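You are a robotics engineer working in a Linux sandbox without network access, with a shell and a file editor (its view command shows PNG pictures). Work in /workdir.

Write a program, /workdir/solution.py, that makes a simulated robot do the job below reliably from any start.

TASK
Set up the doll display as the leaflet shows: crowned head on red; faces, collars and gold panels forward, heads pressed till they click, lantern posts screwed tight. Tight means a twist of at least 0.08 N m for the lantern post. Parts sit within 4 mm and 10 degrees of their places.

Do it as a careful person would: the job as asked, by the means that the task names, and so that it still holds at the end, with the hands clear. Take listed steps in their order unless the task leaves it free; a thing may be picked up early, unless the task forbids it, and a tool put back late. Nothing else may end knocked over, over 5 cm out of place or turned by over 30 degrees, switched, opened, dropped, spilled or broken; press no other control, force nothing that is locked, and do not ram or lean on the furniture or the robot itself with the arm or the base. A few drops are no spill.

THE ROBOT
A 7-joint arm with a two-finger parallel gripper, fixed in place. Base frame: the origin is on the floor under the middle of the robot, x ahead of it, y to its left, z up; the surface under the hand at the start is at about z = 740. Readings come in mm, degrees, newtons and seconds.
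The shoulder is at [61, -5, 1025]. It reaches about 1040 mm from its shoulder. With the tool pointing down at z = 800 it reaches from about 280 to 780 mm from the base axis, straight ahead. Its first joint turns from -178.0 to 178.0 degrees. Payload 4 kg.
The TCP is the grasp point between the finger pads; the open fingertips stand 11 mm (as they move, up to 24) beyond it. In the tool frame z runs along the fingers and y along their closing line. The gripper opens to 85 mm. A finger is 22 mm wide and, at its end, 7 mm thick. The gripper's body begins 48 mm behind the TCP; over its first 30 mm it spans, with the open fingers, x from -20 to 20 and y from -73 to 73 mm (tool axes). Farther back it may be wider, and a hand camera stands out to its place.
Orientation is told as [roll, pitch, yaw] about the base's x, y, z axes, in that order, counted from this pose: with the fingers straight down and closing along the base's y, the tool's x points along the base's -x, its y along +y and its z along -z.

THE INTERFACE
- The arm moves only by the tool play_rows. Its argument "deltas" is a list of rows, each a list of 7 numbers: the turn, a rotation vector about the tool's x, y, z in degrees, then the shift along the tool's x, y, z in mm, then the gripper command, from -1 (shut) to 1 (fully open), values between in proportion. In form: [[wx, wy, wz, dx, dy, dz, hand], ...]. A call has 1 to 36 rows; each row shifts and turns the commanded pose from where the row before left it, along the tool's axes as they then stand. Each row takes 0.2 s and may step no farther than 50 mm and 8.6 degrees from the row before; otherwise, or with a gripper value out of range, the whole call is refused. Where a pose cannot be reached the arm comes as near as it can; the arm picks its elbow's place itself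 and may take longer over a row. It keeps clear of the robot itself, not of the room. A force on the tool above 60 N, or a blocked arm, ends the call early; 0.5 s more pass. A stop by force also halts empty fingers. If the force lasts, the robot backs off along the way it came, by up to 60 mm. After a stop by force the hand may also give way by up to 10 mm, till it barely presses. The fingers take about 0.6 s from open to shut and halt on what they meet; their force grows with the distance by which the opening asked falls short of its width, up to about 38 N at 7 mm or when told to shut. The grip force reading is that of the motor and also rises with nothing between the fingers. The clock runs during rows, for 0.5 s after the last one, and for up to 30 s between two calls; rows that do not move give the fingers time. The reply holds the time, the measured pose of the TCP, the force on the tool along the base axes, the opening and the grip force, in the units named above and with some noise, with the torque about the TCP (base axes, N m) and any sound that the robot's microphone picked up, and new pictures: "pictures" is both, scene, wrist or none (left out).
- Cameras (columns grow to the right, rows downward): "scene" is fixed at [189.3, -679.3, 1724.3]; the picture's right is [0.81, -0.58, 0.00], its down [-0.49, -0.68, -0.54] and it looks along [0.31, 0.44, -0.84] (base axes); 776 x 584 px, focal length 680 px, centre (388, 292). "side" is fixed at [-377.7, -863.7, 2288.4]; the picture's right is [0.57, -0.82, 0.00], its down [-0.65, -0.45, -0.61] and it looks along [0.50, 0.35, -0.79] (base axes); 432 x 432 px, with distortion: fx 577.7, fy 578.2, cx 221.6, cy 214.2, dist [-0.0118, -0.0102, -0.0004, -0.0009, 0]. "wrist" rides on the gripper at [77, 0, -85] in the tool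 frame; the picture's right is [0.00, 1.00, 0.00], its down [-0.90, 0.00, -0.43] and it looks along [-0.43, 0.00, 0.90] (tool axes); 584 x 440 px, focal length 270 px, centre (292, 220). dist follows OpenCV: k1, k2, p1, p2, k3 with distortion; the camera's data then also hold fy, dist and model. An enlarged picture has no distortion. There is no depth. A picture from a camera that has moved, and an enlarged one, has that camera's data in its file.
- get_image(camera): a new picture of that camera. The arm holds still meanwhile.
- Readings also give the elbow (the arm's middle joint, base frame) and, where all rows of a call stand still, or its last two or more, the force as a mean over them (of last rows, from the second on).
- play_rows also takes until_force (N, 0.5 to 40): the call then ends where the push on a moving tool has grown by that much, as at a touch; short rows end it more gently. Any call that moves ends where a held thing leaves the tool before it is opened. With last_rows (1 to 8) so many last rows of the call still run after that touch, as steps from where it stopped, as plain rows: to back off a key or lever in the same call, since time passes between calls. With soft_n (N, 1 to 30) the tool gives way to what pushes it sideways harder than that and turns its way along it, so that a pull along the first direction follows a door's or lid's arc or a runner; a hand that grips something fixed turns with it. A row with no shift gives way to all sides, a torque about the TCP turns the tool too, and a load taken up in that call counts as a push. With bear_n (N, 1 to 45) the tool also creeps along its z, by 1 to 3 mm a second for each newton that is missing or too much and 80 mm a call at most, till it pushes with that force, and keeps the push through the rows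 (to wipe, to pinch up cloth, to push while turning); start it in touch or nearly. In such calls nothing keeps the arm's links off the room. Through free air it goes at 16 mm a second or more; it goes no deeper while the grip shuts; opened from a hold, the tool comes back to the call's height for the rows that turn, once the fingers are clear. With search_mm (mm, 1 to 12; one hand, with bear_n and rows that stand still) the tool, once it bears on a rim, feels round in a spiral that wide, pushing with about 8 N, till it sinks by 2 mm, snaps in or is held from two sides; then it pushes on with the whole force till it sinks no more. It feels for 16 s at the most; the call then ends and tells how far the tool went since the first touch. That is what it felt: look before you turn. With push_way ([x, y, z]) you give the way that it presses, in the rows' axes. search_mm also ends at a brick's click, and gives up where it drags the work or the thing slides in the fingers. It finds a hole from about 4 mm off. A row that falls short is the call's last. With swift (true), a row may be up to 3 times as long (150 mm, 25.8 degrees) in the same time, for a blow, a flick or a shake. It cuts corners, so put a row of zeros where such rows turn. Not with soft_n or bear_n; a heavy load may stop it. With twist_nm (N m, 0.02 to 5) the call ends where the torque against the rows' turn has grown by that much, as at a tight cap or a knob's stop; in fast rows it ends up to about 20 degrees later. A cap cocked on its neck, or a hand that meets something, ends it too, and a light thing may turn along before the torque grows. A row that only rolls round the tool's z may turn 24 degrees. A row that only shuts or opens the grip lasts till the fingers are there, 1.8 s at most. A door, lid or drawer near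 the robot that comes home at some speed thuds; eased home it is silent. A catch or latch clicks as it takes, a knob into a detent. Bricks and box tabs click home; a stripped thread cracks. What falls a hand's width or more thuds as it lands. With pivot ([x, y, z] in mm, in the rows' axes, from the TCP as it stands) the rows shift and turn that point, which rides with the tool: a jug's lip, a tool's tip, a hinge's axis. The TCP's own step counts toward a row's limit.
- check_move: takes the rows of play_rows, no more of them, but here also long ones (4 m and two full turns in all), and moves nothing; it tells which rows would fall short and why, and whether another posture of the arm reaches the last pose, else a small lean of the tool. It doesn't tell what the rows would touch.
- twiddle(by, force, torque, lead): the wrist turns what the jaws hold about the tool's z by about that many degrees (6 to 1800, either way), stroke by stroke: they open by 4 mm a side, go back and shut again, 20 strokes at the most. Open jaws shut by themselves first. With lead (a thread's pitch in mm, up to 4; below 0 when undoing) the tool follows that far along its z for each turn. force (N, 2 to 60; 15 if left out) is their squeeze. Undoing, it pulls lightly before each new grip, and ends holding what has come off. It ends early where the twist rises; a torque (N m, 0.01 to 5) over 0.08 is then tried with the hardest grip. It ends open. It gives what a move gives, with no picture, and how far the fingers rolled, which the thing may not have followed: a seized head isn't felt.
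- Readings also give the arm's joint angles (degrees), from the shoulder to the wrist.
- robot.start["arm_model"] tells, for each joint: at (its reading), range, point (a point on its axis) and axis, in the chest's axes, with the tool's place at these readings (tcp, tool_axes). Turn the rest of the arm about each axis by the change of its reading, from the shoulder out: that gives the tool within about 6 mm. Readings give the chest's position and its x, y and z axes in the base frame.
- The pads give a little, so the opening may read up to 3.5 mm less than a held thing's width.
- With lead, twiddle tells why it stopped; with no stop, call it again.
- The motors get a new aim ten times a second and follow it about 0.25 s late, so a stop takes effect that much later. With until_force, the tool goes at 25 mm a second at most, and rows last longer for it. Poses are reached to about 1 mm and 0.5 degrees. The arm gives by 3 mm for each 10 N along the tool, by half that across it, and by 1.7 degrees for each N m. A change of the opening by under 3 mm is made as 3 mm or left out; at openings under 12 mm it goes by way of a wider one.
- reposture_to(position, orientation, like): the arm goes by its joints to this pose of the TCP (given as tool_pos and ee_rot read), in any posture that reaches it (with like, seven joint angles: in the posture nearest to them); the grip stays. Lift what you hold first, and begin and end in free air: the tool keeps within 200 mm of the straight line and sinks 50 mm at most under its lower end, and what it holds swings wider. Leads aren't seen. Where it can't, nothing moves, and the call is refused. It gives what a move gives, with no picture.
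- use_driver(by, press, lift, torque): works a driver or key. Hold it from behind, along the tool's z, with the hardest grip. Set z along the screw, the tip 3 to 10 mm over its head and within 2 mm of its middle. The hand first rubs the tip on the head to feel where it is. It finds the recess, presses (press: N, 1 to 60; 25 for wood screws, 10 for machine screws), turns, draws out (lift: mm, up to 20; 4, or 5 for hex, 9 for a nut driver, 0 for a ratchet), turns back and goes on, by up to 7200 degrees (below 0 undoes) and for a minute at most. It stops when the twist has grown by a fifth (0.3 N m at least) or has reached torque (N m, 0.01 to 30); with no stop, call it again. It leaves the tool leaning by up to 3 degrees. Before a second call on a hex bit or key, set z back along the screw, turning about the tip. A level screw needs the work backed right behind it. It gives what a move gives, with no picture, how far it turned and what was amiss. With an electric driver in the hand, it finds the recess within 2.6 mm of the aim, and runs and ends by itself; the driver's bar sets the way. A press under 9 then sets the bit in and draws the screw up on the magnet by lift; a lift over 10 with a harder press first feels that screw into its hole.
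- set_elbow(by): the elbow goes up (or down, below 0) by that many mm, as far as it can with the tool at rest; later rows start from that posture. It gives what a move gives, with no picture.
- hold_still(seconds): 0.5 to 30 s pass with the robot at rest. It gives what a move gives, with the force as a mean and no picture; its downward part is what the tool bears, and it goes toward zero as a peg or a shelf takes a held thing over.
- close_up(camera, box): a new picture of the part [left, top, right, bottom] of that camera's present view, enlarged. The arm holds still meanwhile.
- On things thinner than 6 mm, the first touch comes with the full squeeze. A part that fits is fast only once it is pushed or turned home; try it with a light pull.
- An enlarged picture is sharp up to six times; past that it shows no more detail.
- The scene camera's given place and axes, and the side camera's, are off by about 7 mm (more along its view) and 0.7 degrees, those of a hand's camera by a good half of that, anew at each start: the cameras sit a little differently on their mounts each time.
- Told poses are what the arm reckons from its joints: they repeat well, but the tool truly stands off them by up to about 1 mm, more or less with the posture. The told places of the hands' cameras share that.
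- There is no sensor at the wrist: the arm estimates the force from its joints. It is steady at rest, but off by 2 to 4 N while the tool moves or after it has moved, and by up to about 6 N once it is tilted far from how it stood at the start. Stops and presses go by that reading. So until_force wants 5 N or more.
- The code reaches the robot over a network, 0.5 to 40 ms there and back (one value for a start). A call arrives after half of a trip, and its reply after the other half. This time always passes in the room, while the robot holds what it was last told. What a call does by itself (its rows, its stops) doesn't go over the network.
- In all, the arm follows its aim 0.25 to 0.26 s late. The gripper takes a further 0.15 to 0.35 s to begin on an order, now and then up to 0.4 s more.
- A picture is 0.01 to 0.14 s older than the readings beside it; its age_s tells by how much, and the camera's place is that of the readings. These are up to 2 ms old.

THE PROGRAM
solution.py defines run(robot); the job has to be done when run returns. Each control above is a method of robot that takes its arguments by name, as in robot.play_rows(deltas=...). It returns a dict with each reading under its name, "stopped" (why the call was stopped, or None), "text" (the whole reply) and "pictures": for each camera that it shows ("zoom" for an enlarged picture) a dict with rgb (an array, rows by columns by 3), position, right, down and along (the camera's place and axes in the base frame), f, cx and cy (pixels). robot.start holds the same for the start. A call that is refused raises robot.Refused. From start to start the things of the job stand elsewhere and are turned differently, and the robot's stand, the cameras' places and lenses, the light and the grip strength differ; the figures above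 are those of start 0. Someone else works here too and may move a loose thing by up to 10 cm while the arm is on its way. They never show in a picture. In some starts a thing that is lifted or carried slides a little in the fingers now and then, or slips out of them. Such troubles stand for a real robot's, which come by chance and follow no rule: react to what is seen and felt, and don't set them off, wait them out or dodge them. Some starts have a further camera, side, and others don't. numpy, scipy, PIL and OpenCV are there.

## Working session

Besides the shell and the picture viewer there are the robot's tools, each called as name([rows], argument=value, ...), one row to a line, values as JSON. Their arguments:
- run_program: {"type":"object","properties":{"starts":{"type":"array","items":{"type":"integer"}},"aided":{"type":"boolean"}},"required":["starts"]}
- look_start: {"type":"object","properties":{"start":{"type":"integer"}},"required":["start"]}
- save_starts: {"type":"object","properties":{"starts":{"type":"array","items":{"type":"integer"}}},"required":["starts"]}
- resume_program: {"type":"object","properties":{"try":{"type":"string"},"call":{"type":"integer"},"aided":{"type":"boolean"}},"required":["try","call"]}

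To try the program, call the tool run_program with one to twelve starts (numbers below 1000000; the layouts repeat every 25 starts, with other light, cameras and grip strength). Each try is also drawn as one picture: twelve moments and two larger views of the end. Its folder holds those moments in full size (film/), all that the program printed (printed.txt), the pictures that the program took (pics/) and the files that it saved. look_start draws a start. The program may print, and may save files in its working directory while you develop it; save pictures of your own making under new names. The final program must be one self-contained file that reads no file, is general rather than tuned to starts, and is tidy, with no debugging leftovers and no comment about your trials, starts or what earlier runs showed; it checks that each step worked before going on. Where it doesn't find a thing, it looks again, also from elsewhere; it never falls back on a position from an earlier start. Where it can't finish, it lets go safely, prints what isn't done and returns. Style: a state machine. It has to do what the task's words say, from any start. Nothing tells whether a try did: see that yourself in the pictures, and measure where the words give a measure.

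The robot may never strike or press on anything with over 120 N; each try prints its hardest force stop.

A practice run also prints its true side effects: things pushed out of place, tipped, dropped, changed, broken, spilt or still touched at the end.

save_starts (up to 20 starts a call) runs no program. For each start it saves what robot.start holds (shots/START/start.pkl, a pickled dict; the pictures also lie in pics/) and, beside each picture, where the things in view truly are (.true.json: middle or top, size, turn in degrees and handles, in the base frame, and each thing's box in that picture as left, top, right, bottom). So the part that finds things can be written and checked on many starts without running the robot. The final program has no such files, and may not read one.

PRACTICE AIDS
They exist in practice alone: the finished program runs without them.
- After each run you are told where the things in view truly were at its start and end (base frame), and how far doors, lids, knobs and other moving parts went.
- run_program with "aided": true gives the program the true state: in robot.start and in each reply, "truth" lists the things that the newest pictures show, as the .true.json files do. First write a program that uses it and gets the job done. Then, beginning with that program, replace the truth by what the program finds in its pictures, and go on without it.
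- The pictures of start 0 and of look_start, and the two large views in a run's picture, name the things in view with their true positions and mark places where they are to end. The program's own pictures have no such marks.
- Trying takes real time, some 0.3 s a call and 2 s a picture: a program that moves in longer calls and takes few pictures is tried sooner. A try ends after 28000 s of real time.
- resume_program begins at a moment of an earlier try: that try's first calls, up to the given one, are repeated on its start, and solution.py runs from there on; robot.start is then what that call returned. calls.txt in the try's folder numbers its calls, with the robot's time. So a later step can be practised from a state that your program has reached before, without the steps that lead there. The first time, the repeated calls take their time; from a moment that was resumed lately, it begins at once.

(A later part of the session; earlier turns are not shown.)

```bash
cd /workdir && cat src/a_geometry.py src/b_parts.py
```

```text
"""Sets up the doll display as the leaflet shows.

All parts are found by fitting their models to pictures of the hand camera.
Lengths are in mm and angles in degrees; a pose is a 4 x 4 matrix in the base frame.
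"""
import itertools
from dataclasses import dataclass, replace

import cv2
import numpy as np
from scipy import ndimage
from scipy.optimize import least_squares
from scipy.spatial.transform import Rotation

TABLE_Z = 740.0
UP = np.array([0.0, 0.0, 1.0])


# ---------------------------------------------------------------------------- poses

def turn(axis, degrees):
    """The pose that turns about a coordinate axis."""
    c, s = np.cos(np.radians(degrees)), np.sin(np.radians(degrees))
    i, j = {"x": (1, 2), "y": (2, 0), "z": (0, 1)}[axis]
    pose = np.eye(4)
    pose[i, i], pose[i, j], pose[j, i], pose[j, j] = c, -s, s, c
    return pose


def shift(x, y=0.0, z=0.0):
    pose = np.eye(4)
    pose[:3, 3] = x, y, z
    return pose


def motion(step):
    """The pose of a shift (step[:3]) and a rotation vector (step[3:]); or the poses of many such steps."""
    step = np.asarray(step, float)
    pose = np.tile(np.eye(4), step.shape[:-1] + (1, 1))
    pose[..., :3, :3] = Rotation.from_rotvec(step[..., 3:], degrees=True).as_matrix()
    pose[..., :3, 3] = step[..., :3]
    return pose


def nudged(pose, step):
    """The pose shifted along, and turned in place about, the base axes."""
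    out = pose.copy()
    out[:3, :3] = motion(step)[:3, :3] @ pose[:3, :3]
    out[:3, 3] += step[:3]
    return out


def difference(pose, origin):
    """The step with which nudged() takes origin to pose."""
    rotation = Rotation.from_matrix(pose[:3, :3] @ origin[:3, :3].T)
    return np.r_[pose[:3, 3] - origin[:3, 3], rotation.as_rotvec(degrees=True)]


def inverse(pose):
    return np.linalg.inv(pose)


def apply(pose, points):
    return np.asarray(points, float) @ pose[:3, :3].T + pose[:3, 3]


def unit(vectors):
    return vectors / np.maximum(np.linalg.norm(vectors, axis=-1, keepdims=True), 1e-9)


def angle_between(a, b):
    return np.degrees(np.arccos(np.clip(unit(a) @ unit(b), -1, 1)))


def heading(vector):
    return np.degrees(np.arctan2(vector[1], vector[0]))


def lean(pose):
    return angle_between(pose[:3, 2], UP)


def wrap(degrees, period=360.0):
    return (degrees + period / 2) % period - period / 2


# ---------------------------------------------------------------------------- solids

def outline(corners, spacing=2.0, closed=True):
    """Points along a polygon, clear of its corners, and their tangents."""
    corners = np.asarray(corners, float)
    ends = np.roll(corners, -1, axis=0)
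    points, tangents = [], []
    for a, b in list(zip(corners, ends))[:None if closed else -1]:
        count = int(np.clip(np.linalg.norm(b - a) / spacing, 5, 40))
        points.append(a + np.outer(np.arange(1, count + 1) / (count + 1), b - a))
        tangents.append(np.tile(unit(b - a), (count, 1)))
    return np.vstack(points), np.vstack(tangents)


def rectangle(width, depth, pose):
    return outline(apply(pose, [(x * width / 2, y * depth / 2, 0) for x, y in ((-1, -1), (1, -1), (1, 1), (-1, 1))]))


def circle(radius, pose):
    angles = np.linspace(0, 2 * np.pi, int(np.clip(4 * radius, 24, 60)), endpoint=False)
    spokes = np.c_[np.cos(angles), np.sin(angles), 0 * angles]
    return apply(pose, radius * spokes), np.cross(UP, spokes) @ pose[:3, :3].T


class Box:
    """A block that stands on the origin of its pose."""

    def __init__(self, size, material, pose=np.eye(4), crisp=True):
        self.half = np.asarray(size, float) / 2
        self.material, self.crisp = material, crisp
        self.pose = pose @ shift(0, 0, self.half[2])
        self.local = inverse(self.pose)
        self.centre, self.radius = self.pose[:3, 3], np.linalg.norm(self.half)
        self.corners = self.half * np.array(list(itertools.product((-1, 1), repeat=3)))

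    def contains(self, points):
        return (np.abs(apply(self.local, points)) < self.half - 0.3).all(axis=-1)

    def surface(self, spacing):
        """Rows of point, normal and area; and the material of each row."""
        rows = []
        for k in range(3):
            i, j = (k + 1) % 3, (k + 2) % 3
            counts = np.ceil(2 * self.half / spacing).astype(int)
            u, v = np.meshgrid(*[((np.arange(counts[n]) + 0.5) / counts[n] * 2 - 1) * self.half[n] for n in (i, j)])
            for side in (-1, 1):
                face = np.zeros((u.size, 7))
                face[:, i], face[:, j], face[:, k], face[:, 3 + k] = u.ravel(), v.ravel(), side * self.half[k], side
                face[:, 6] = 4 * self.half[i] * self.half[j] / u.size
                rows.append(face)
        rows = np.vstack(rows)
        rows[:, :3], rows[:, 3:6] = apply(self.pose, rows[:, :3]), rows[:, 3:6] @ self.pose[:3, :3].T
        return rows, [self.material] * len(rows)

    def edges(self, eye):
        x, y, z = self.half
        lines = [rectangle(2 * x, 2 * y, self.pose @ shift(0, 0, h)) for h in (-z, z)]
        return lines + [outline(apply(self.pose, [(i, j, -z), (i, j, z)]), closed=False) for i in (-x, x) for j in (-y, y)]


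class Lathe:
    """A solid of revolution. Each row of its profile, from the bottom up, is a radius, a height
    and the material of the band that begins there."""

    def __init__(self, profile, pose=np.eye(4), crisp=True):
        self.corners = np.array([row[:2] for row in profile], float)
        self.materials = [row[2] for row in profile[:-1]]
        self.pose, self.local, self.crisp = pose, inverse(pose), crisp
        along = unit(np.diff(self.corners, axis=0))
        self.normals = np.c_[along[:, 1], -along[:, 0]]
        low, high = self.corners[:, 1].min(), self.corners[:, 1].max()
        self.centre = apply(pose, [0, 0, (low + high) / 2])
        self.radius = np.hypot(self.corners[:, 0].max(), (high - low) / 2)
        self.rim = self.bands(2.0)

    def contains(self, points):
        local = apply(self.local, points)
        return np.hypot(local[..., 0], local[..., 1]) + 0.3 < np.interp(
            local[..., 2], self.corners[:, 1] + np.linspace(0.3, -0.3, len(self.corners)) * (self.corners[:, 0] == 0),
            self.corners[:, 0], left=0, right=0)

    def bands(self, spacing):
        """Rows of radius, height, normal (two columns), length and band along the profile."""
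        rows = []
        for k, (a, b) in enumerate(zip(self.corners, self.corners[1:])):
            length = np.linalg.norm(b - a)
            count = int(np.ceil(length / spacing))
            rows += [[*(a + (b - a) * (n + 0.5) / count), *self.normals[k], length / count, k] for n in range(count)]
        return np.array(rows)

    def surface(self, spacing):
        rows, materials = [], []
        for r, z, out, up, length, band in self.bands(spacing):
            count = int(np.ceil(2 * np.pi * r / spacing))
            angles = (np.arange(count) + z) * 2 * np.pi / count
            c, s, one = np.cos(angles), np.sin(angles), np.ones(count)
            rows.append(np.c_[r * c, r * s, z * one, out * c, out * s, up * one, 2 * np.pi * r * length / count * one])
            materials += [self.materials[int(band)]] * count
        rows = np.vstack(rows)
        rows[:, :3], rows[:, 3:6] = apply(self.pose, rows[:, :3]), rows[:, 3:6] @ self.pose[:3, :3].T
        return rows, materials

    def edges(self, eye):
        """The sharp rings, and the limb as it is seen from the eye."""
        sharp = np.sum(self.normals[1:] * self.normals[:-1], axis=1) < 0.9
        lines = [circle(r, self.pose @ shift(0, 0, z)) for r, z in self.corners[1:-1][sharp]]
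        eye = apply(self.local, eye)
        angles = np.linspace(0, 2 * np.pi, 61)[:, None]
        r, z, out, up = self.rim[:, :4].T
        c, s, one = np.cos(angles), np.sin(angles), np.ones_like(angles)
        grid = np.stack([r * c, r * s, z * one, out * c, out * s, up * one], axis=-1)
        facing = np.sum(grid[..., 3:] * (eye - grid[..., :3]), axis=-1)
        smooth = np.sum(self.rim[1:, 2:4] * self.rim[:-1, 2:4], axis=1) >= 0.9
        for a, b, allowed in ((np.s_[:-1], np.s_[1:], True), (np.s_[:, :-1], np.s_[:, 1:], smooth)):
            crossing = (facing[a] * facing[b] < 0) & allowed
            share = (facing[a][crossing] / (facing[a] - facing[b])[crossing])[:, None]
            limb = grid[a][crossing] * (1 - share) + grid[b][crossing] * share
            tangents = unit(np.cross(limb[:, 3:], eye - limb[:, :3]))
            lines.append((apply(self.pose, limb[:, :3]), tangents @ self.pose[:3, :3].T))
        return lines


def rod(radius, height, material, pose=np.eye(4), chamfer=0.01, crisp=True):
    return Lathe([(0, 0, material), (radius, 0, material), (radius, height - chamfer, material),
                  (radius - chamfer, height, material), (0, height, material)], pose, crisp)


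def arc(radius, half_height, centre, low, high, material, count=14):
    """The profile of a spheroid between two heights."""
    angles = np.linspace(*np.arcsin(np.clip((np.array([low, high]) - centre) / half_height, -1, 1)), count + 1)
    return [(round(radius * np.cos(a), 6), centre + half_height * np.sin(a), material) for a in angles]


def hidden(solids, points, eye):
    """Which points have one of the solids between them and the eye."""
    behind = np.zeros(len(points), bool)
    rays, lengths = unit(eye - points), np.linalg.norm(eye - points, axis=1)
    for solid in solids:
        nearest = np.sum((solid.centre - points) * rays, axis=1)
        miss = np.linalg.norm(points + nearest[:, None] * rays - solid.centre, axis=1)
        near = ~behind & (miss < solid.radius) & (nearest > -solid.radius)
        if near.any():
            first = np.maximum(nearest[near] - solid.radius, 0.8)
            last = np.minimum(nearest[near] + solid.radius, lengths[near])
            steps = first[:, None] + np.outer(last - first, np.linspace(0, 1, 40) ** 1.3)
            behind[near] = solid.contains(points[near, None] + steps[..., None] * rays[near, None]).any(axis=1)
    return behind


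class Shape:
    """A rigid thing: solids, printed or cut lines (marks), and a paint that overrides materials."""

    def __init__(self, solids, marks=(), paint=None):
        self.solids, self.marks, self.paint = solids, list(marks), paint
        self.sampled = {}
        points = self.surface(4.0)[0]
        self.bounds = np.array([points.min(axis=0), points.max(axis=0)])
        self.centre = self.bounds.mean(axis=0)
        self.radius = np.linalg.norm(points - self.centre, axis=1).max()
        self.hull = points[np.unique((points @ np.array(list(itertools.product(range(-2, 3), repeat=3))).T).argmax(axis=0))]

    def edges(self, eye):
        """The points and tangents of the edges that show from the eye."""
        lines = self.marks + [line for solid in self.solids if solid.crisp for line in solid.edges(eye)]
        points, tangents = (np.vstack(column) for column in zip(*lines))
        shown = ~hidden(self.solids, points, eye)
        return points[shown], tangents[shown]

    def surface(self, spacing):
        """Points, normals, areas and materials of the outer surface."""
        if spacing not in self.sampled:
            patches = [solid.surface(spacing) for solid in self.solids]
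            rows = np.vstack([patch[0] for patch in patches])
            materials = np.array(sum((patch[1] for patch in patches), []), object)
            outer = ~np.any([solid.contains(rows[:, :3] + 0.8 * rows[:, 3:6]) for solid in self.solids], axis=0)
            rows, materials = rows[outer], materials[outer]
            if self.paint:
                self.paint(*rows[:, :3].T, materials)
            self.sampled[spacing] = rows[:, :3], rows[:, 3:6], rows[:, 6], materials
        return self.sampled[spacing]


# ---------------------------------------------------------------------------- the kit
# A part's origin is the middle of the face that it is seated on; z is up and -y is its front.

def bearing(x, y):
    """The angle round a part, counted from its front."""
    return np.degrees(np.arctan2(x, -y))


def curve(points):
    points = np.asarray(points, float)
    return points, unit(np.gradient(points, axis=0))


def around(radius, angle, z):
    """The points at these radii, bearings and heights."""
    radius, angle, z = np.broadcast_arrays(radius, np.radians(angle), z)
    return np.c_[radius * np.sin(angle), -radius * np.cos(angle), z]


def bore(radius, chamfer, height):
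    """The marks of a chamfered round hole through a part."""
    return [circle(r, shift(0, 0, z)) for r, z in ((radius + chamfer, 0), (radius + chamfer, height))]


def square_bore(width, height):
    return [rectangle(width, width, shift(0, 0, z)) for z in (0, height)]


def tub_shape():
    def paint(x, y, z, material):
        material[np.hypot(x, y) < 4.2] = "any"

    hoops = [circle(14 + 3 * z / 26, shift(0, 0, z)) for z in (4.7, 6.3, 18.7, 20.3)]
    wall = Lathe([(0, 0, "wood"), (14, 0, "wood"), (17, 26, "wood"), (0, 26, "wood")])
    return Shape([wall], bore(4.2, 1.05, 26) + hoops, paint)


def post_shape():
    return Shape([Lathe([(0, 0, "black"), (12.35, 0, "black"), (12.35, 7.5, "black"), (9.15, 13.7, "black"),
                         (6.7, 13.7, "black"), (6.7, 58, "gold"), (10.8, 64, "gold"), (2.85, 64, "gold"),
                         (2.85, 82.9, "gold"), (2.05, 83.7, "gold"), (0, 83.7, "gold")])])


def mat_shape():
    def paint(x, y, z, material):
        material[(abs(y) > 23.7) | (np.maximum(abs(x), abs(y)) < 4.5)] = "any"

    return Shape([Box((69.6, 47.6, 13.7), "rush")], square_bore(8.85, 13.7), paint)


def body_shape(cloth):
    def girth(z):
        return 25.9 * np.sqrt(1 - ((z - 14) / 31) ** 2)

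    def collar(angle):
        return 27.5 + 14 * abs(angle) / 87

    def paint(x, y, z, material):
        angle = bearing(x, y)
        robe = material == cloth
        material[robe & (abs(angle) < 45) & (z < 22)] = "any"
        material[robe & (abs(angle) < 87) & (abs(z - collar(angle) + 3.7) < 1.2)] = "gold"
        material[robe & (abs(angle) < 87) & (abs(z - collar(angle)) < 1.2)] = "white"
        material[np.maximum(abs(x), abs(y)) < 4.3] = "any"

    heights = np.linspace(16, 41, 22)
    seams = [curve(around(girth(heights) + 0.3, angle + np.degrees(side / girth(heights)), heights))
             for angle in (-150, -90, 90, 150) for side in (-0.55, 0.55)]
    robe = Lathe([(0, 0, "any")] + arc(25.9, 23, 14, 0, 14, cloth, 5)[:-1] + arc(25.9, 31, 14, 14, 42.9, cloth)[:-1]
                 + [(9.3, 43.2, "wood"), (0, 43.2, "wood")])
    return Shape([robe], square_bore(8.55, 43.2) + seams, paint)


def head_shape(headgear, nape):
    """nape is the height at which the hair ends behind."""
    def girth(z):
        return np.sqrt(14.7 ** 2 - (z - 15.8) ** 2)

    def paint(x, y, z, material):
        material[(material == "black") & (z < np.where(abs(bearing(x, y)) < 62, 21.7, nape))] = "white"

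    heights = np.linspace(nape + 1, 21, 14)
    hairline = [curve(around(girth(heights), side, heights)) for side in (-62, 62)]
    hairline += [curve(around(girth(21.7), np.linspace(-58, 58, 24), 21.7))]
    if nape > 4:
        hairline += [curve(around(girth(nape), np.linspace(66, 294, 36), nape))]
    neck = Lathe([(0, -13.5, "wood"), (3.2, -13.5, "wood"), (4, -12.5, "wood"), (4, 0, "white"), (8, 0, "white"),
                  (8, 3.2, "white"), (0, 3.2, "white")])
    return Shape([neck, Lathe(arc(14.7, 14.7, 15.8, 1.1, 30.5, "black", 20))] + headgear, hairline, paint)


def crown():
    spikes = rod(7.5, 7, "any", shift(0, 0, 35.2), crisp=False)
    return [Lathe([(0, 29, "gold"), (6.2, 29, "gold"), (8.75, 35.2, "gold"), (0, 35.2, "gold")]), spikes]


def cap():
    tail = Box((7, 2.2, 19), "black", shift(0, 5, 33.4))
    return [Lathe([(0, 29, "black"), (7, 29, "black"), (5.3, 36, "black"), (0, 36, "black")]), tail]


def globe_shape():
    def paint(x, y, z, material):
        material[np.hypot(x, y) < 4] = "any"

    paper = Lathe([(0, 0, "white")] + arc(21, 21, 17, 0, 34, "white") + [(0, 34, "white")])
    return Shape([paper], bore(3.35, 1.05, 34), paint)


def tree_shape(leaves):
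    return Shape([rod(3.9, 31, "bark"), Lathe(arc(20, 20, 49.5, 29.5, 69.5, leaves, 20))])


def panel_shape():
    def paint(x, y, z, material):
        material[(y < -2.8) & (abs(x) < 37) & (abs(z - 62.2) < 58)] = "gilt"

    return Shape([Box((81.7, 5.8, 124.5), "black")], paint=paint)


STUDS = [shift(x, -8) for x in (-133, 133)]
DOWELS = [shift(x, -60) for x in (-82, 82)]
PEGS = [shift(x, 8) for x in (-42, 42)]
SLOTS = [shift(-87.75, 56.05) @ turn("z", 20), shift(0, 72), shift(87.75, 56.05) @ turn("z", -20)]
BLOCK_HOLES = [shift(x, y, 20) for x in (-30, 30) for y in (-30, 30)]
RACK_SLOTS = [shift(0, y, 4) for y in (-50, 0, 50)]


def plinth_shape():
    """The origin is the middle of the felt."""
    def paint(x, y, z, material):
        material[(abs(z) < 0.1) & (abs(x) < 154) & (abs(y) < 84)] = "felt"

    solids = [Box((320, 180, 24), "black", shift(0, 0, -24), crisp=False)]
    solids += [rod(3, 11.6, "gold", stud, 0.9) for stud in STUDS] + [rod(4, 9.2, "wood", dowel, 0.7) for dowel in DOWELS]
    solids += [Box((8.4, 8.4, 30), "wood", peg) for peg in PEGS] + [Box((90, 16, 15.3), "black", slot) for slot in SLOTS]
    return Shape(solids, [rectangle(308, 168.2, np.eye(4))], paint)


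def leaflet_shape():
    """The origin is the middle of the lower edge."""
    def paint(x, y, z, material):
        material[(x > 80) & (x < 200) & (z > 12) & (z < 64)] = "felt"

    board = Box((420, 12, 300), "white", turn("x", -30.5) @ shift(0, 6), crisp=False)
    return Shape([board], [rectangle(420, 300, turn("x", 59.5) @ shift(0, 150))], paint)


@dataclass(frozen=True)
class Grip:
    """A way to pinch a part across its axis."""
    height: float
    width: float
    depths: tuple                  # how far the fingertips may pass the axis, the best first
    yaws: tuple = ()               # of the tool about the part's axis; any if none is given
    pitches: tuple = (0, 135)      # the least and the most between the tool's axis and the part's


@dataclass(eq=False)
class Kind:
    name: str
    shape: Shape
    count: int = 1
    period: float = 0              # the turn after which it looks the same; 0 if it is round
    grips: tuple = ()
    lead: float = 0                # how far above its seat it meets what holds it
    rests: tuple = (np.eye(4),)    # how it can lie on a flat top
    usual: int = 1                 # how many of these ways, counted from the first, it comes in


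@dataclass(eq=False)
class Thing:
    kind: Kind
    place: np.ndarray              # its pose in the frame of its holder, or in the base frame
    holder: object = None          # the thing or the arm that it moves with

    @property
    def pose(self):
        return self.place if self.holder is None else self.holder.pose @ self.place

    @pose.setter
    def pose(self, pose):
        self.place = pose if self.holder is None else inverse(self.holder.pose) @ pose

    @property
    def centre(self):
        return apply(self.pose, self.kind.shape.centre)


def lying(tilt, height, radius, roll=0.0):
    """A part tipped by an angle, with its axis this radius above the top at this height on it."""
    return shift(0, 0, radius) @ turn("x", tilt) @ shift(0, 0, -height) @ turn("z", roll)


def body_kind(name, cloth):
    return Kind(name, body_shape(cloth), 1, 360, (Grip(14, 51.8, (10, 7)),), 18.5,
                (np.eye(4), lying(180, 21.6, 21.6), lying(90, 14, 25.9)))


def head_kind(name, shape):
    rests = tuple(lying(tilt, 15.8, 14.7, roll) for tilt in (90, 70, 110) for roll in range(90, 450, 45))
    return Kind(name, shape, 1, 360, (Grip(15.8, 29.4, (12, 8, 5)),), 13.5, rests, 8)


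def tree_kind(name, leaves):
    return Kind(name, tree_shape(leaves), 1, 0, (Grip(49.5, 40, (15, 10, 6)),), 16.8, (np.eye(4), lying(71, 49.5, 20)))


PLINTH = Kind("plinth", plinth_shape(), 1, 360, rests=(shift(0, 0, 24),))
LEAFLET = Kind("leaflet", leaflet_shape(), 1, 360)
BLOCK = Kind("block", Shape([Box((110, 110, 20), "wood")], [circle(4.45, hole) for hole in BLOCK_HOLES]), 1, 90)
RACK = Kind("rack", Shape([Box((106.6, 136.3, 26), "wood")]), 1, 360)
TUB = Kind("tub", tub_shape(), 2, 0, (Grip(24, 34, (18, 14, 10, 6)),), 9.2,
           (np.eye(4), lying(180, 13, 13), lying(83.4, 13, 15.4)))
POST = Kind("lantern post", post_shape(), 2, 0,
            (Grip(63, 21.6, (10, 6), pitches=(0, 40)), Grip(38, 13.4, (10, 6, 4, 2), pitches=(32, 135))), 11.6,
            (lying(91.3, 38, 11.5), np.eye(4)))
MAT = Kind("mat", mat_shape(), 2, 180,
           (Grip(7, 47.6, (4.5, 2, 0, -2), (0, 180)), Grip(7, 69.6, (4.5, 2, 0, -2), (90, 270))), 32,
           (np.eye(4), lying(90, 6.85, 23.8)))
BLUE_BODY, RED_BODY = body_kind("blue body", "blue"), body_kind("red body", "red")
CAPPED_HEAD = head_kind("capped head", head_shape(cap(), 9.7))
CROWNED_HEAD = head_kind("crowned head", head_shape(crown(), 3.2))
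GLOBE = Kind("lantern globe", globe_shape(), 2, 0, (Grip(17, 42, (13, 10, 7)),), 19.7, (np.eye(4), lying(90, 17, 21)))
GREEN_TREE, PINK_TREE = tree_kind("green tree", "green"), tree_kind("pink tree", "pink")
PANEL = Kind("screen panel", panel_shape(), 3, 360,
             (Grip(108, 5.8, (10,), (0, 180)), Grip(108, 81.7, (8, 0), (90, 270))), 15,
             (lying(90, 62, 2.9), lying(-90, 62, 2.9)))

# The leaflet's steps: each kind with its places on the plinth.
STEPS = [
    [(TUB, seat) for seat in DOWELS] + [(POST, seat) for seat in STUDS],
    [(MAT, seat) for seat in PEGS],
    [(kind, shift(0, 0, 13.7) @ seat) for kind, seat in zip((BLUE_BODY, RED_BODY), PEGS)],
    [(kind, shift(0, 0, 56.9) @ seat) for kind, seat in zip((CAPPED_HEAD, CROWNED_HEAD), PEGS)],
    [(GLOBE, shift(0, 0, 64) @ seat) for seat in STUDS]
    + [(kind, shift(0, 0, 9.2) @ seat) for kind, seat in zip((GREEN_TREE, PINK_TREE), DOWELS)],
    [(PANEL, seat) for seat in SLOTS],
]
```

```bash
cd /workdir && cat src/c_arm.py src/e_plan.py
```

```text
# ---------------------------------------------------------------------------- the arm
# A posture holds the joints 1, 2, 4, 5, 6 and 7, with the elbow in the arm's upright plane.

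SHOULDER = np.array([60.0, 0.0, 1024.7])
UPPER_ARM, FOREARM, WRIST = 420.8, 314.3, 309.5
LIMITS = np.array([[-110, 0, 20, -125, 14, -160], [130, 110, 138, 125, 108, 160]], float)
FULL_GAP = 85.0
FLIP = turn("y", 180)
CAMERA = shift(77, 0, -85) @ turn("y", -25.52) @ turn("z", 90)


class Trouble(Exception):
    """A step did not go as it should."""


def tool_at(point, yaw, pitch=0.0):
    """The tool's pose; with a positive pitch the fingers swing toward the camera's side."""
    return shift(*point) @ turn("z", yaw) @ turn("y", pitch) @ FLIP


def raised(pose, height):
    return shift(0, 0, height) @ pose


def posture(pose):
    """The posture that gives this pose of the tool, or comes nearest to it."""
    wrist = pose[:3, 3] - WRIST * pose[:3, 2] - SHOULDER
    span = np.clip(np.linalg.norm(wrist), UPPER_ARM - FOREARM + 1, UPPER_ARM + FOREARM - 1e-3)
    swing = heading(wrist)
    elbow = np.degrees(np.arccos((span ** 2 - UPPER_ARM ** 2 - FOREARM ** 2) / (2 * UPPER_ARM * FOREARM)))
    lift = np.degrees(np.arctan2(np.hypot(*wrist[:2]), wrist[2])
                      - np.arccos((UPPER_ARM ** 2 + span ** 2 - FOREARM ** 2) / (2 * UPPER_ARM * span)))
    hand = turn("y", -lift - elbow) @ turn("z", -swing) @ pose
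    return np.array([swing, lift, elbow, -heading(hand[:2, 2]), np.degrees(np.arccos(np.clip(hand[2, 2], -1, 1))),
                     -heading([hand[2, 0], -hand[2, 1]])])


def tool_pose(q):
    return (shift(*SHOULDER) @ turn("z", q[0]) @ turn("y", q[1]) @ shift(0, 0, UPPER_ARM) @ turn("y", q[2])
            @ shift(0, 0, FOREARM) @ turn("z", -q[3]) @ turn("y", q[4]) @ turn("z", 180 - q[5]) @ shift(0, 0, WRIST))


def strain(pose):
    """How near a pose comes to the joints' limits; infinite beyond them."""
    share = np.abs(2 * (posture(pose) - LIMITS[0]) / (LIMITS[1] - LIMITS[0]) - 1)
    return np.inf if share.max() > 1 else np.sum(share[2:] ** 4)


def fingertip(gap):
    """How far the fingertips stand beyond the TCP."""
    return np.sqrt(57.15 ** 2 - (37.6 - (FULL_GAP - gap) / 2) ** 2) - 32


def hand_boxes(gap):
    """The hand as boxes (low and high corner) in the tool's frame; all are mirrored in y."""
    y, z = gap / 2, fingertip(gap)
    return np.array([[(-11, y, z - 38), (11, y + 7.5, z)],
                     [(-13, y + 4, z - 38), (13, y + 14, z - 9)],
                     [(-20, y + 2, z - 58), (20, y + 33, z - 37)],
                     [(-22, 0, -105), (22, 62 + gap / 6, z - 52)],
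                     [(-64, 0, -140), (46, 44, -78)],
                     [(46, 0, -125), (106, 20, -74)],
                     [(40, 0, -205), (92, 53, -130)],
                     [(-58, 0, -370), (58, 58, -130)]], float)


class Arm:
    """Moves the robot by poses, and keeps its latest readings."""

    def __init__(self, robot):
        self.robot, self.opening = robot, FULL_GAP
        self.read(robot.start)
        self.aim = self.pose

    def read(self, reply):
        self.reply, self.gap, self.joints = reply, reply["finger_gap"], np.array(reply["joint angles"])
        self.pose = shift(*reply["tool_pos"])
        self.pose[:3, :3] = Rotation.from_euler("xyz", reply["ee_rot"], degrees=True).as_matrix() @ FLIP[:3, :3]

    def follow(self, path, stride=48.0, sweep=8.4, rest=0, **options):
        """Goes straight from pose to pose. False if a force or a twist ended the move early."""
        rows, at, hand = [], self.aim, float(2 * self.opening / FULL_GAP - 1)
        for pose in path:
            step = difference(pose, at)
            count = int(max(np.linalg.norm(step[:3]) / stride, np.linalg.norm(step[3:]) / sweep)) + 1
            for _ in range(count):
                local = step.reshape(2, 3)[::-1] @ at[:3, :3] / count
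                rows.append(local.ravel().tolist() + [hand])
                at = nudged(at, step / count)
        rows += [[0.0] * 6 + [hand]] * rest
        for first in range(0, len(rows), 36):
            self.read(self.robot.play_rows(deltas=rows[first:first + 36], **options))
            short = any(key.startswith("out of reach") for key in self.reply)
            if short or self.reply["stopped"]:
                self.aim = self.pose
                if short:
                    raise Trouble("a pose was out of reach")
                return False
        # The robot does not tell its commanded pose, so the one kept here is drawn toward the readings.
        self.aim = nudged(at, (1.0 if "bear_n" in options else 0.25) * difference(self.pose, at))
        return True

    def go(self, pose, **options):
        return self.follow([pose], **options)

    def set_fingers(self, gap):
        self.opening = min(gap, FULL_GAP)
        self.follow([], rest=1)

    def reposture(self, pose):
        """Goes to a pose by the joints, into its plain posture."""
        orientation = Rotation.from_matrix((pose @ FLIP)[:3, :3]).as_euler("xyz", degrees=True)
        self.read(self.robot.reposture_to(position=pose[:3, 3].tolist(), orientation=orientation.tolist(),
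                                          like=np.insert(posture(pose), 2, 0).tolist()))
        self.aim = self.pose


# ---------------------------------------------------------------------------- planning

NEAR = 1.5          # the least room between the fingers and anything else, at a part
FREE = 14.0         # the least room on the way
APPROACH = 55.0     # the height from which a part is approached, and to which the hand withdraws
HOVER = 16.0        # how far above its holder a part is looked at


class Obstacles:
    """The table and the surfaces of things."""

    def __init__(self, things):
        clouds = [apply(thing.pose, thing.kind.shape.surface(4.0)[0]) for thing in things]
        self.points = np.vstack(clouds).astype(np.float32)

    def room(self, pose, boxes, table=True):
        """The distance between boxes at a pose and the nearest obstacle, up to 30 mm."""
        reach = np.abs(boxes[:, :, 1]).max(axis=1)
        spans = np.stack([boxes[:, :, 0], np.c_[-reach, reach], boxes[:, :, 2]], axis=-1)
        middle, half = apply(pose, spans.mean(axis=1)), (spans[:, 1] - spans[:, 0]) / 2 @ np.abs(pose[:3, :3].T)
        low, high = (middle - half).min(axis=0), (middle + half).max(axis=0)
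        near = self.points[self.points[:, 2] > low[2] - 30]
        near = near[(near[:, 0] > low[0] - 30) & (near[:, 0] < high[0] + 30)
                    & (near[:, 1] > low[1] - 30) & (near[:, 1] < high[1] + 30)]
        x, y, z = apply(inverse(pose), near).T
        y = np.abs(y)
        room = min(30.0, low[2] - TABLE_Z) if table else 30.0
        for (x0, y0, z0), (x1, y1, z1) in boxes:
            across = y - y1 if y0 <= 0 else np.maximum(y0 - y, y - y1)
            distance = np.maximum(np.maximum(np.maximum(x0 - x, x - x1), np.maximum(z0 - z, z - z1)), across)
            room = distance.min(initial=room)
        return room

    def room_above(self, pose, gap, height):
        """The least room for the hand between a pose and a height above it."""
        boxes, room = hand_boxes(gap), np.inf
        for rise in np.linspace(0, height, int(height / 12) + 2):
            room = min(room, self.room(raised(pose, rise), boxes))
            if room < NEAR:
                break
        return room


def swing(start, end, density=1):
    """The poses on the way between two postures, a row apart or closer."""
    a, b = posture(start), posture(end)
    coarse = [tool_pose(q) for q in np.linspace(a, b, 7)]
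    steps = np.array([difference(p, q) for p, q in zip(coarse, coarse[1:])])
    rows = 6 * max(np.linalg.norm(steps[:, :3], axis=1).max() / 46, np.linalg.norm(steps[:, 3:], axis=1).max() / 8)
    return [tool_pose(q) for q in np.linspace(a, b, density * int(rows + 1) + 1)[1:]]


def route(start, end, obstacles, gap, load=None):
    """A free way between two poses of the tool; load is a held part with its pose in the tool's frame."""
    boxes = hand_boxes(gap)

    def room(pose):
        hand = obstacles.room(pose, boxes)
        return hand if load is None else min(hand, obstacles.room(pose @ load.pose, load.kind.shape.bounds[None]))

    def ways_out(pose):
        """Ways from a pose into free air: straight up, then by drawing the arm in."""
        ways, least = [], min(room(pose) - 0.5, NEAR)
        for height in range(0, 201, 20):
            top = raised(pose, height)
            if height and (np.isinf(strain(top)) or room(top) < least):
                break
            if room(top) >= FREE:
                ways.append([top] if height else [])
        ways = ways[:2] + ways[3::2]
        for way in ways[:2] + ways[-1:]:
            last = (way or [pose])[-1]
            q = posture(last)
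            for share in (0.35, 0.7, 1.0):
                path = swing(last, tool_pose(q + share * (np.array([q[0], 10, 80, 0, 90, q[5]]) - q)))
                if min(map(room, path)) >= FREE:
                    ways.append(way + path)
        return [[pose] + way for way in ways]

    def length(path):
        return sum(np.linalg.norm(p[:3, 3] - q[:3, 3]) for p, q in zip(path, path[1:]))

    pairs = list(itertools.product(ways_out(start), ways_out(end)))
    for out, back in sorted(pairs, key=lambda pair: length(pair[0]) + length(pair[1])):
        if all(room(pose) >= FREE for pose in swing(out[-1], back[-1], 2)):
            return out[1:] + swing(out[-1], back[-1]) + back[-2::-1]
    raise Trouble("there is no free way")


@dataclass
class Grasp:
    grip: Grip
    yaw: float
    pitch: float
    depth: float = 0.0

    @property
    def pose(self):
        """The tool in the part's frame."""
        line = tool_at((0, 0, self.grip.height), self.yaw, self.pitch)
        return line @ shift(0, 0, self.depth - fingertip(self.grip.width))


@dataclass
class Transfer:
    grasp: Grasp
    goal: np.ndarray
    gaps: tuple        # the fingers' openings before the part is taken and after it is set down
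    cost: float


def grasps(kind, pose):
    """The grasps of a part at this pose in which the fingers close about level and point downward."""
    up = pose[2, :3]
    level = heading(up) if np.hypot(up[0], up[1]) > 0.1 else 0.0
    for grip in kind.grips:
        for yaw in grip.yaws or level + np.arange(0, 360, 15):
            if abs(turn("z", yaw)[:3, 1] @ up) < 0.2:
                for pitch in np.arange(-135, 136, 7.5):
                    grasp = Grasp(grip, yaw, pitch, grip.depths[0])
                    if grip.pitches[0] <= abs(pitch) <= grip.pitches[1] and grasp.pose[:3, 2] @ up < -0.4:
                        yield grasp


def awkwardness(tool, rise):
    """What speaks against working at this pose of the tool, and rising from it."""
    return max(strain(tool), strain(raised(tool, rise))) + ((180 - lean(tool)) / 35) ** 2


def stance(thing, grasp, obstacles):
    """The best opening of the fingers round a part, and the room that they have then."""
    tool, own = thing.pose @ grasp.pose, Obstacles([thing])
    if obstacles.room(tool, hand_boxes(grasp.grip.width)) < NEAR or own.room(tool, hand_boxes(grasp.grip.width + 4)) < 0:
        return 0.0, 0.0
    options = []
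    for gap in sorted({min(grasp.grip.width + slack, FULL_GAP) for slack in (7, 13, 22)}):
        room = own.room_above(tool, gap, APPROACH)
        if room >= NEAR:
            rest = obstacles.room_above(tool, gap, APPROACH)
            options.append((min(room, rest + 0.01 * room), gap))
    room, gap = max(options, default=(0.0, 0.0))
    return gap, room


def plan_transfer(thing, goals, others):
    """The best way to take a part and set it at one of these poses in one grasp, if there is any."""
    kind, obstacles, options = thing.kind, Obstacles(others), []
    for grasp in grasps(kind, thing.pose):
        cost = awkwardness(thing.pose @ grasp.pose, APPROACH) + kind.grips.index(grasp.grip)
        if np.isfinite(cost):
            for goal in goals:
                tool = goal @ grasp.pose
                if abs(tool[2, 1]) < 0.3 and tool[2, 2] < -0.4:
                    options.append((cost + awkwardness(tool, APPROACH), grasp, goal))
    best, stances = None, {}
    for cost, grasp, goal in sorted(options, key=lambda option: option[0]):
        if cost > (best.cost if best else 1e9) - 0.3:
            break
        for rank, depth in enumerate(grasp.grip.depths):
            deep, ends = replace(grasp, depth=depth), []
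            for pose in (thing.pose, goal):
                key = (pose @ deep.pose).round(1).tobytes()
                if key not in stances:
                    stances[key] = stance(Thing(kind, pose), deep, obstacles)
                if stances[key][1] < NEAR:
                    break
                ends.append(stances[key])
            else:
                total = cost + 0.3 * rank + sum(2 / room - 0.18 for _, room in ends)
                if best is None or total < best.cost:
                    best = Transfer(deep, goal, (ends[0][0], ends[1][0]), total)
    return best


def alike(kind, pose):
    """The poses in which a part looks the same."""
    return [pose @ turn("z", angle) for angle in np.arange(0, 360, kind.period or 15)]
```

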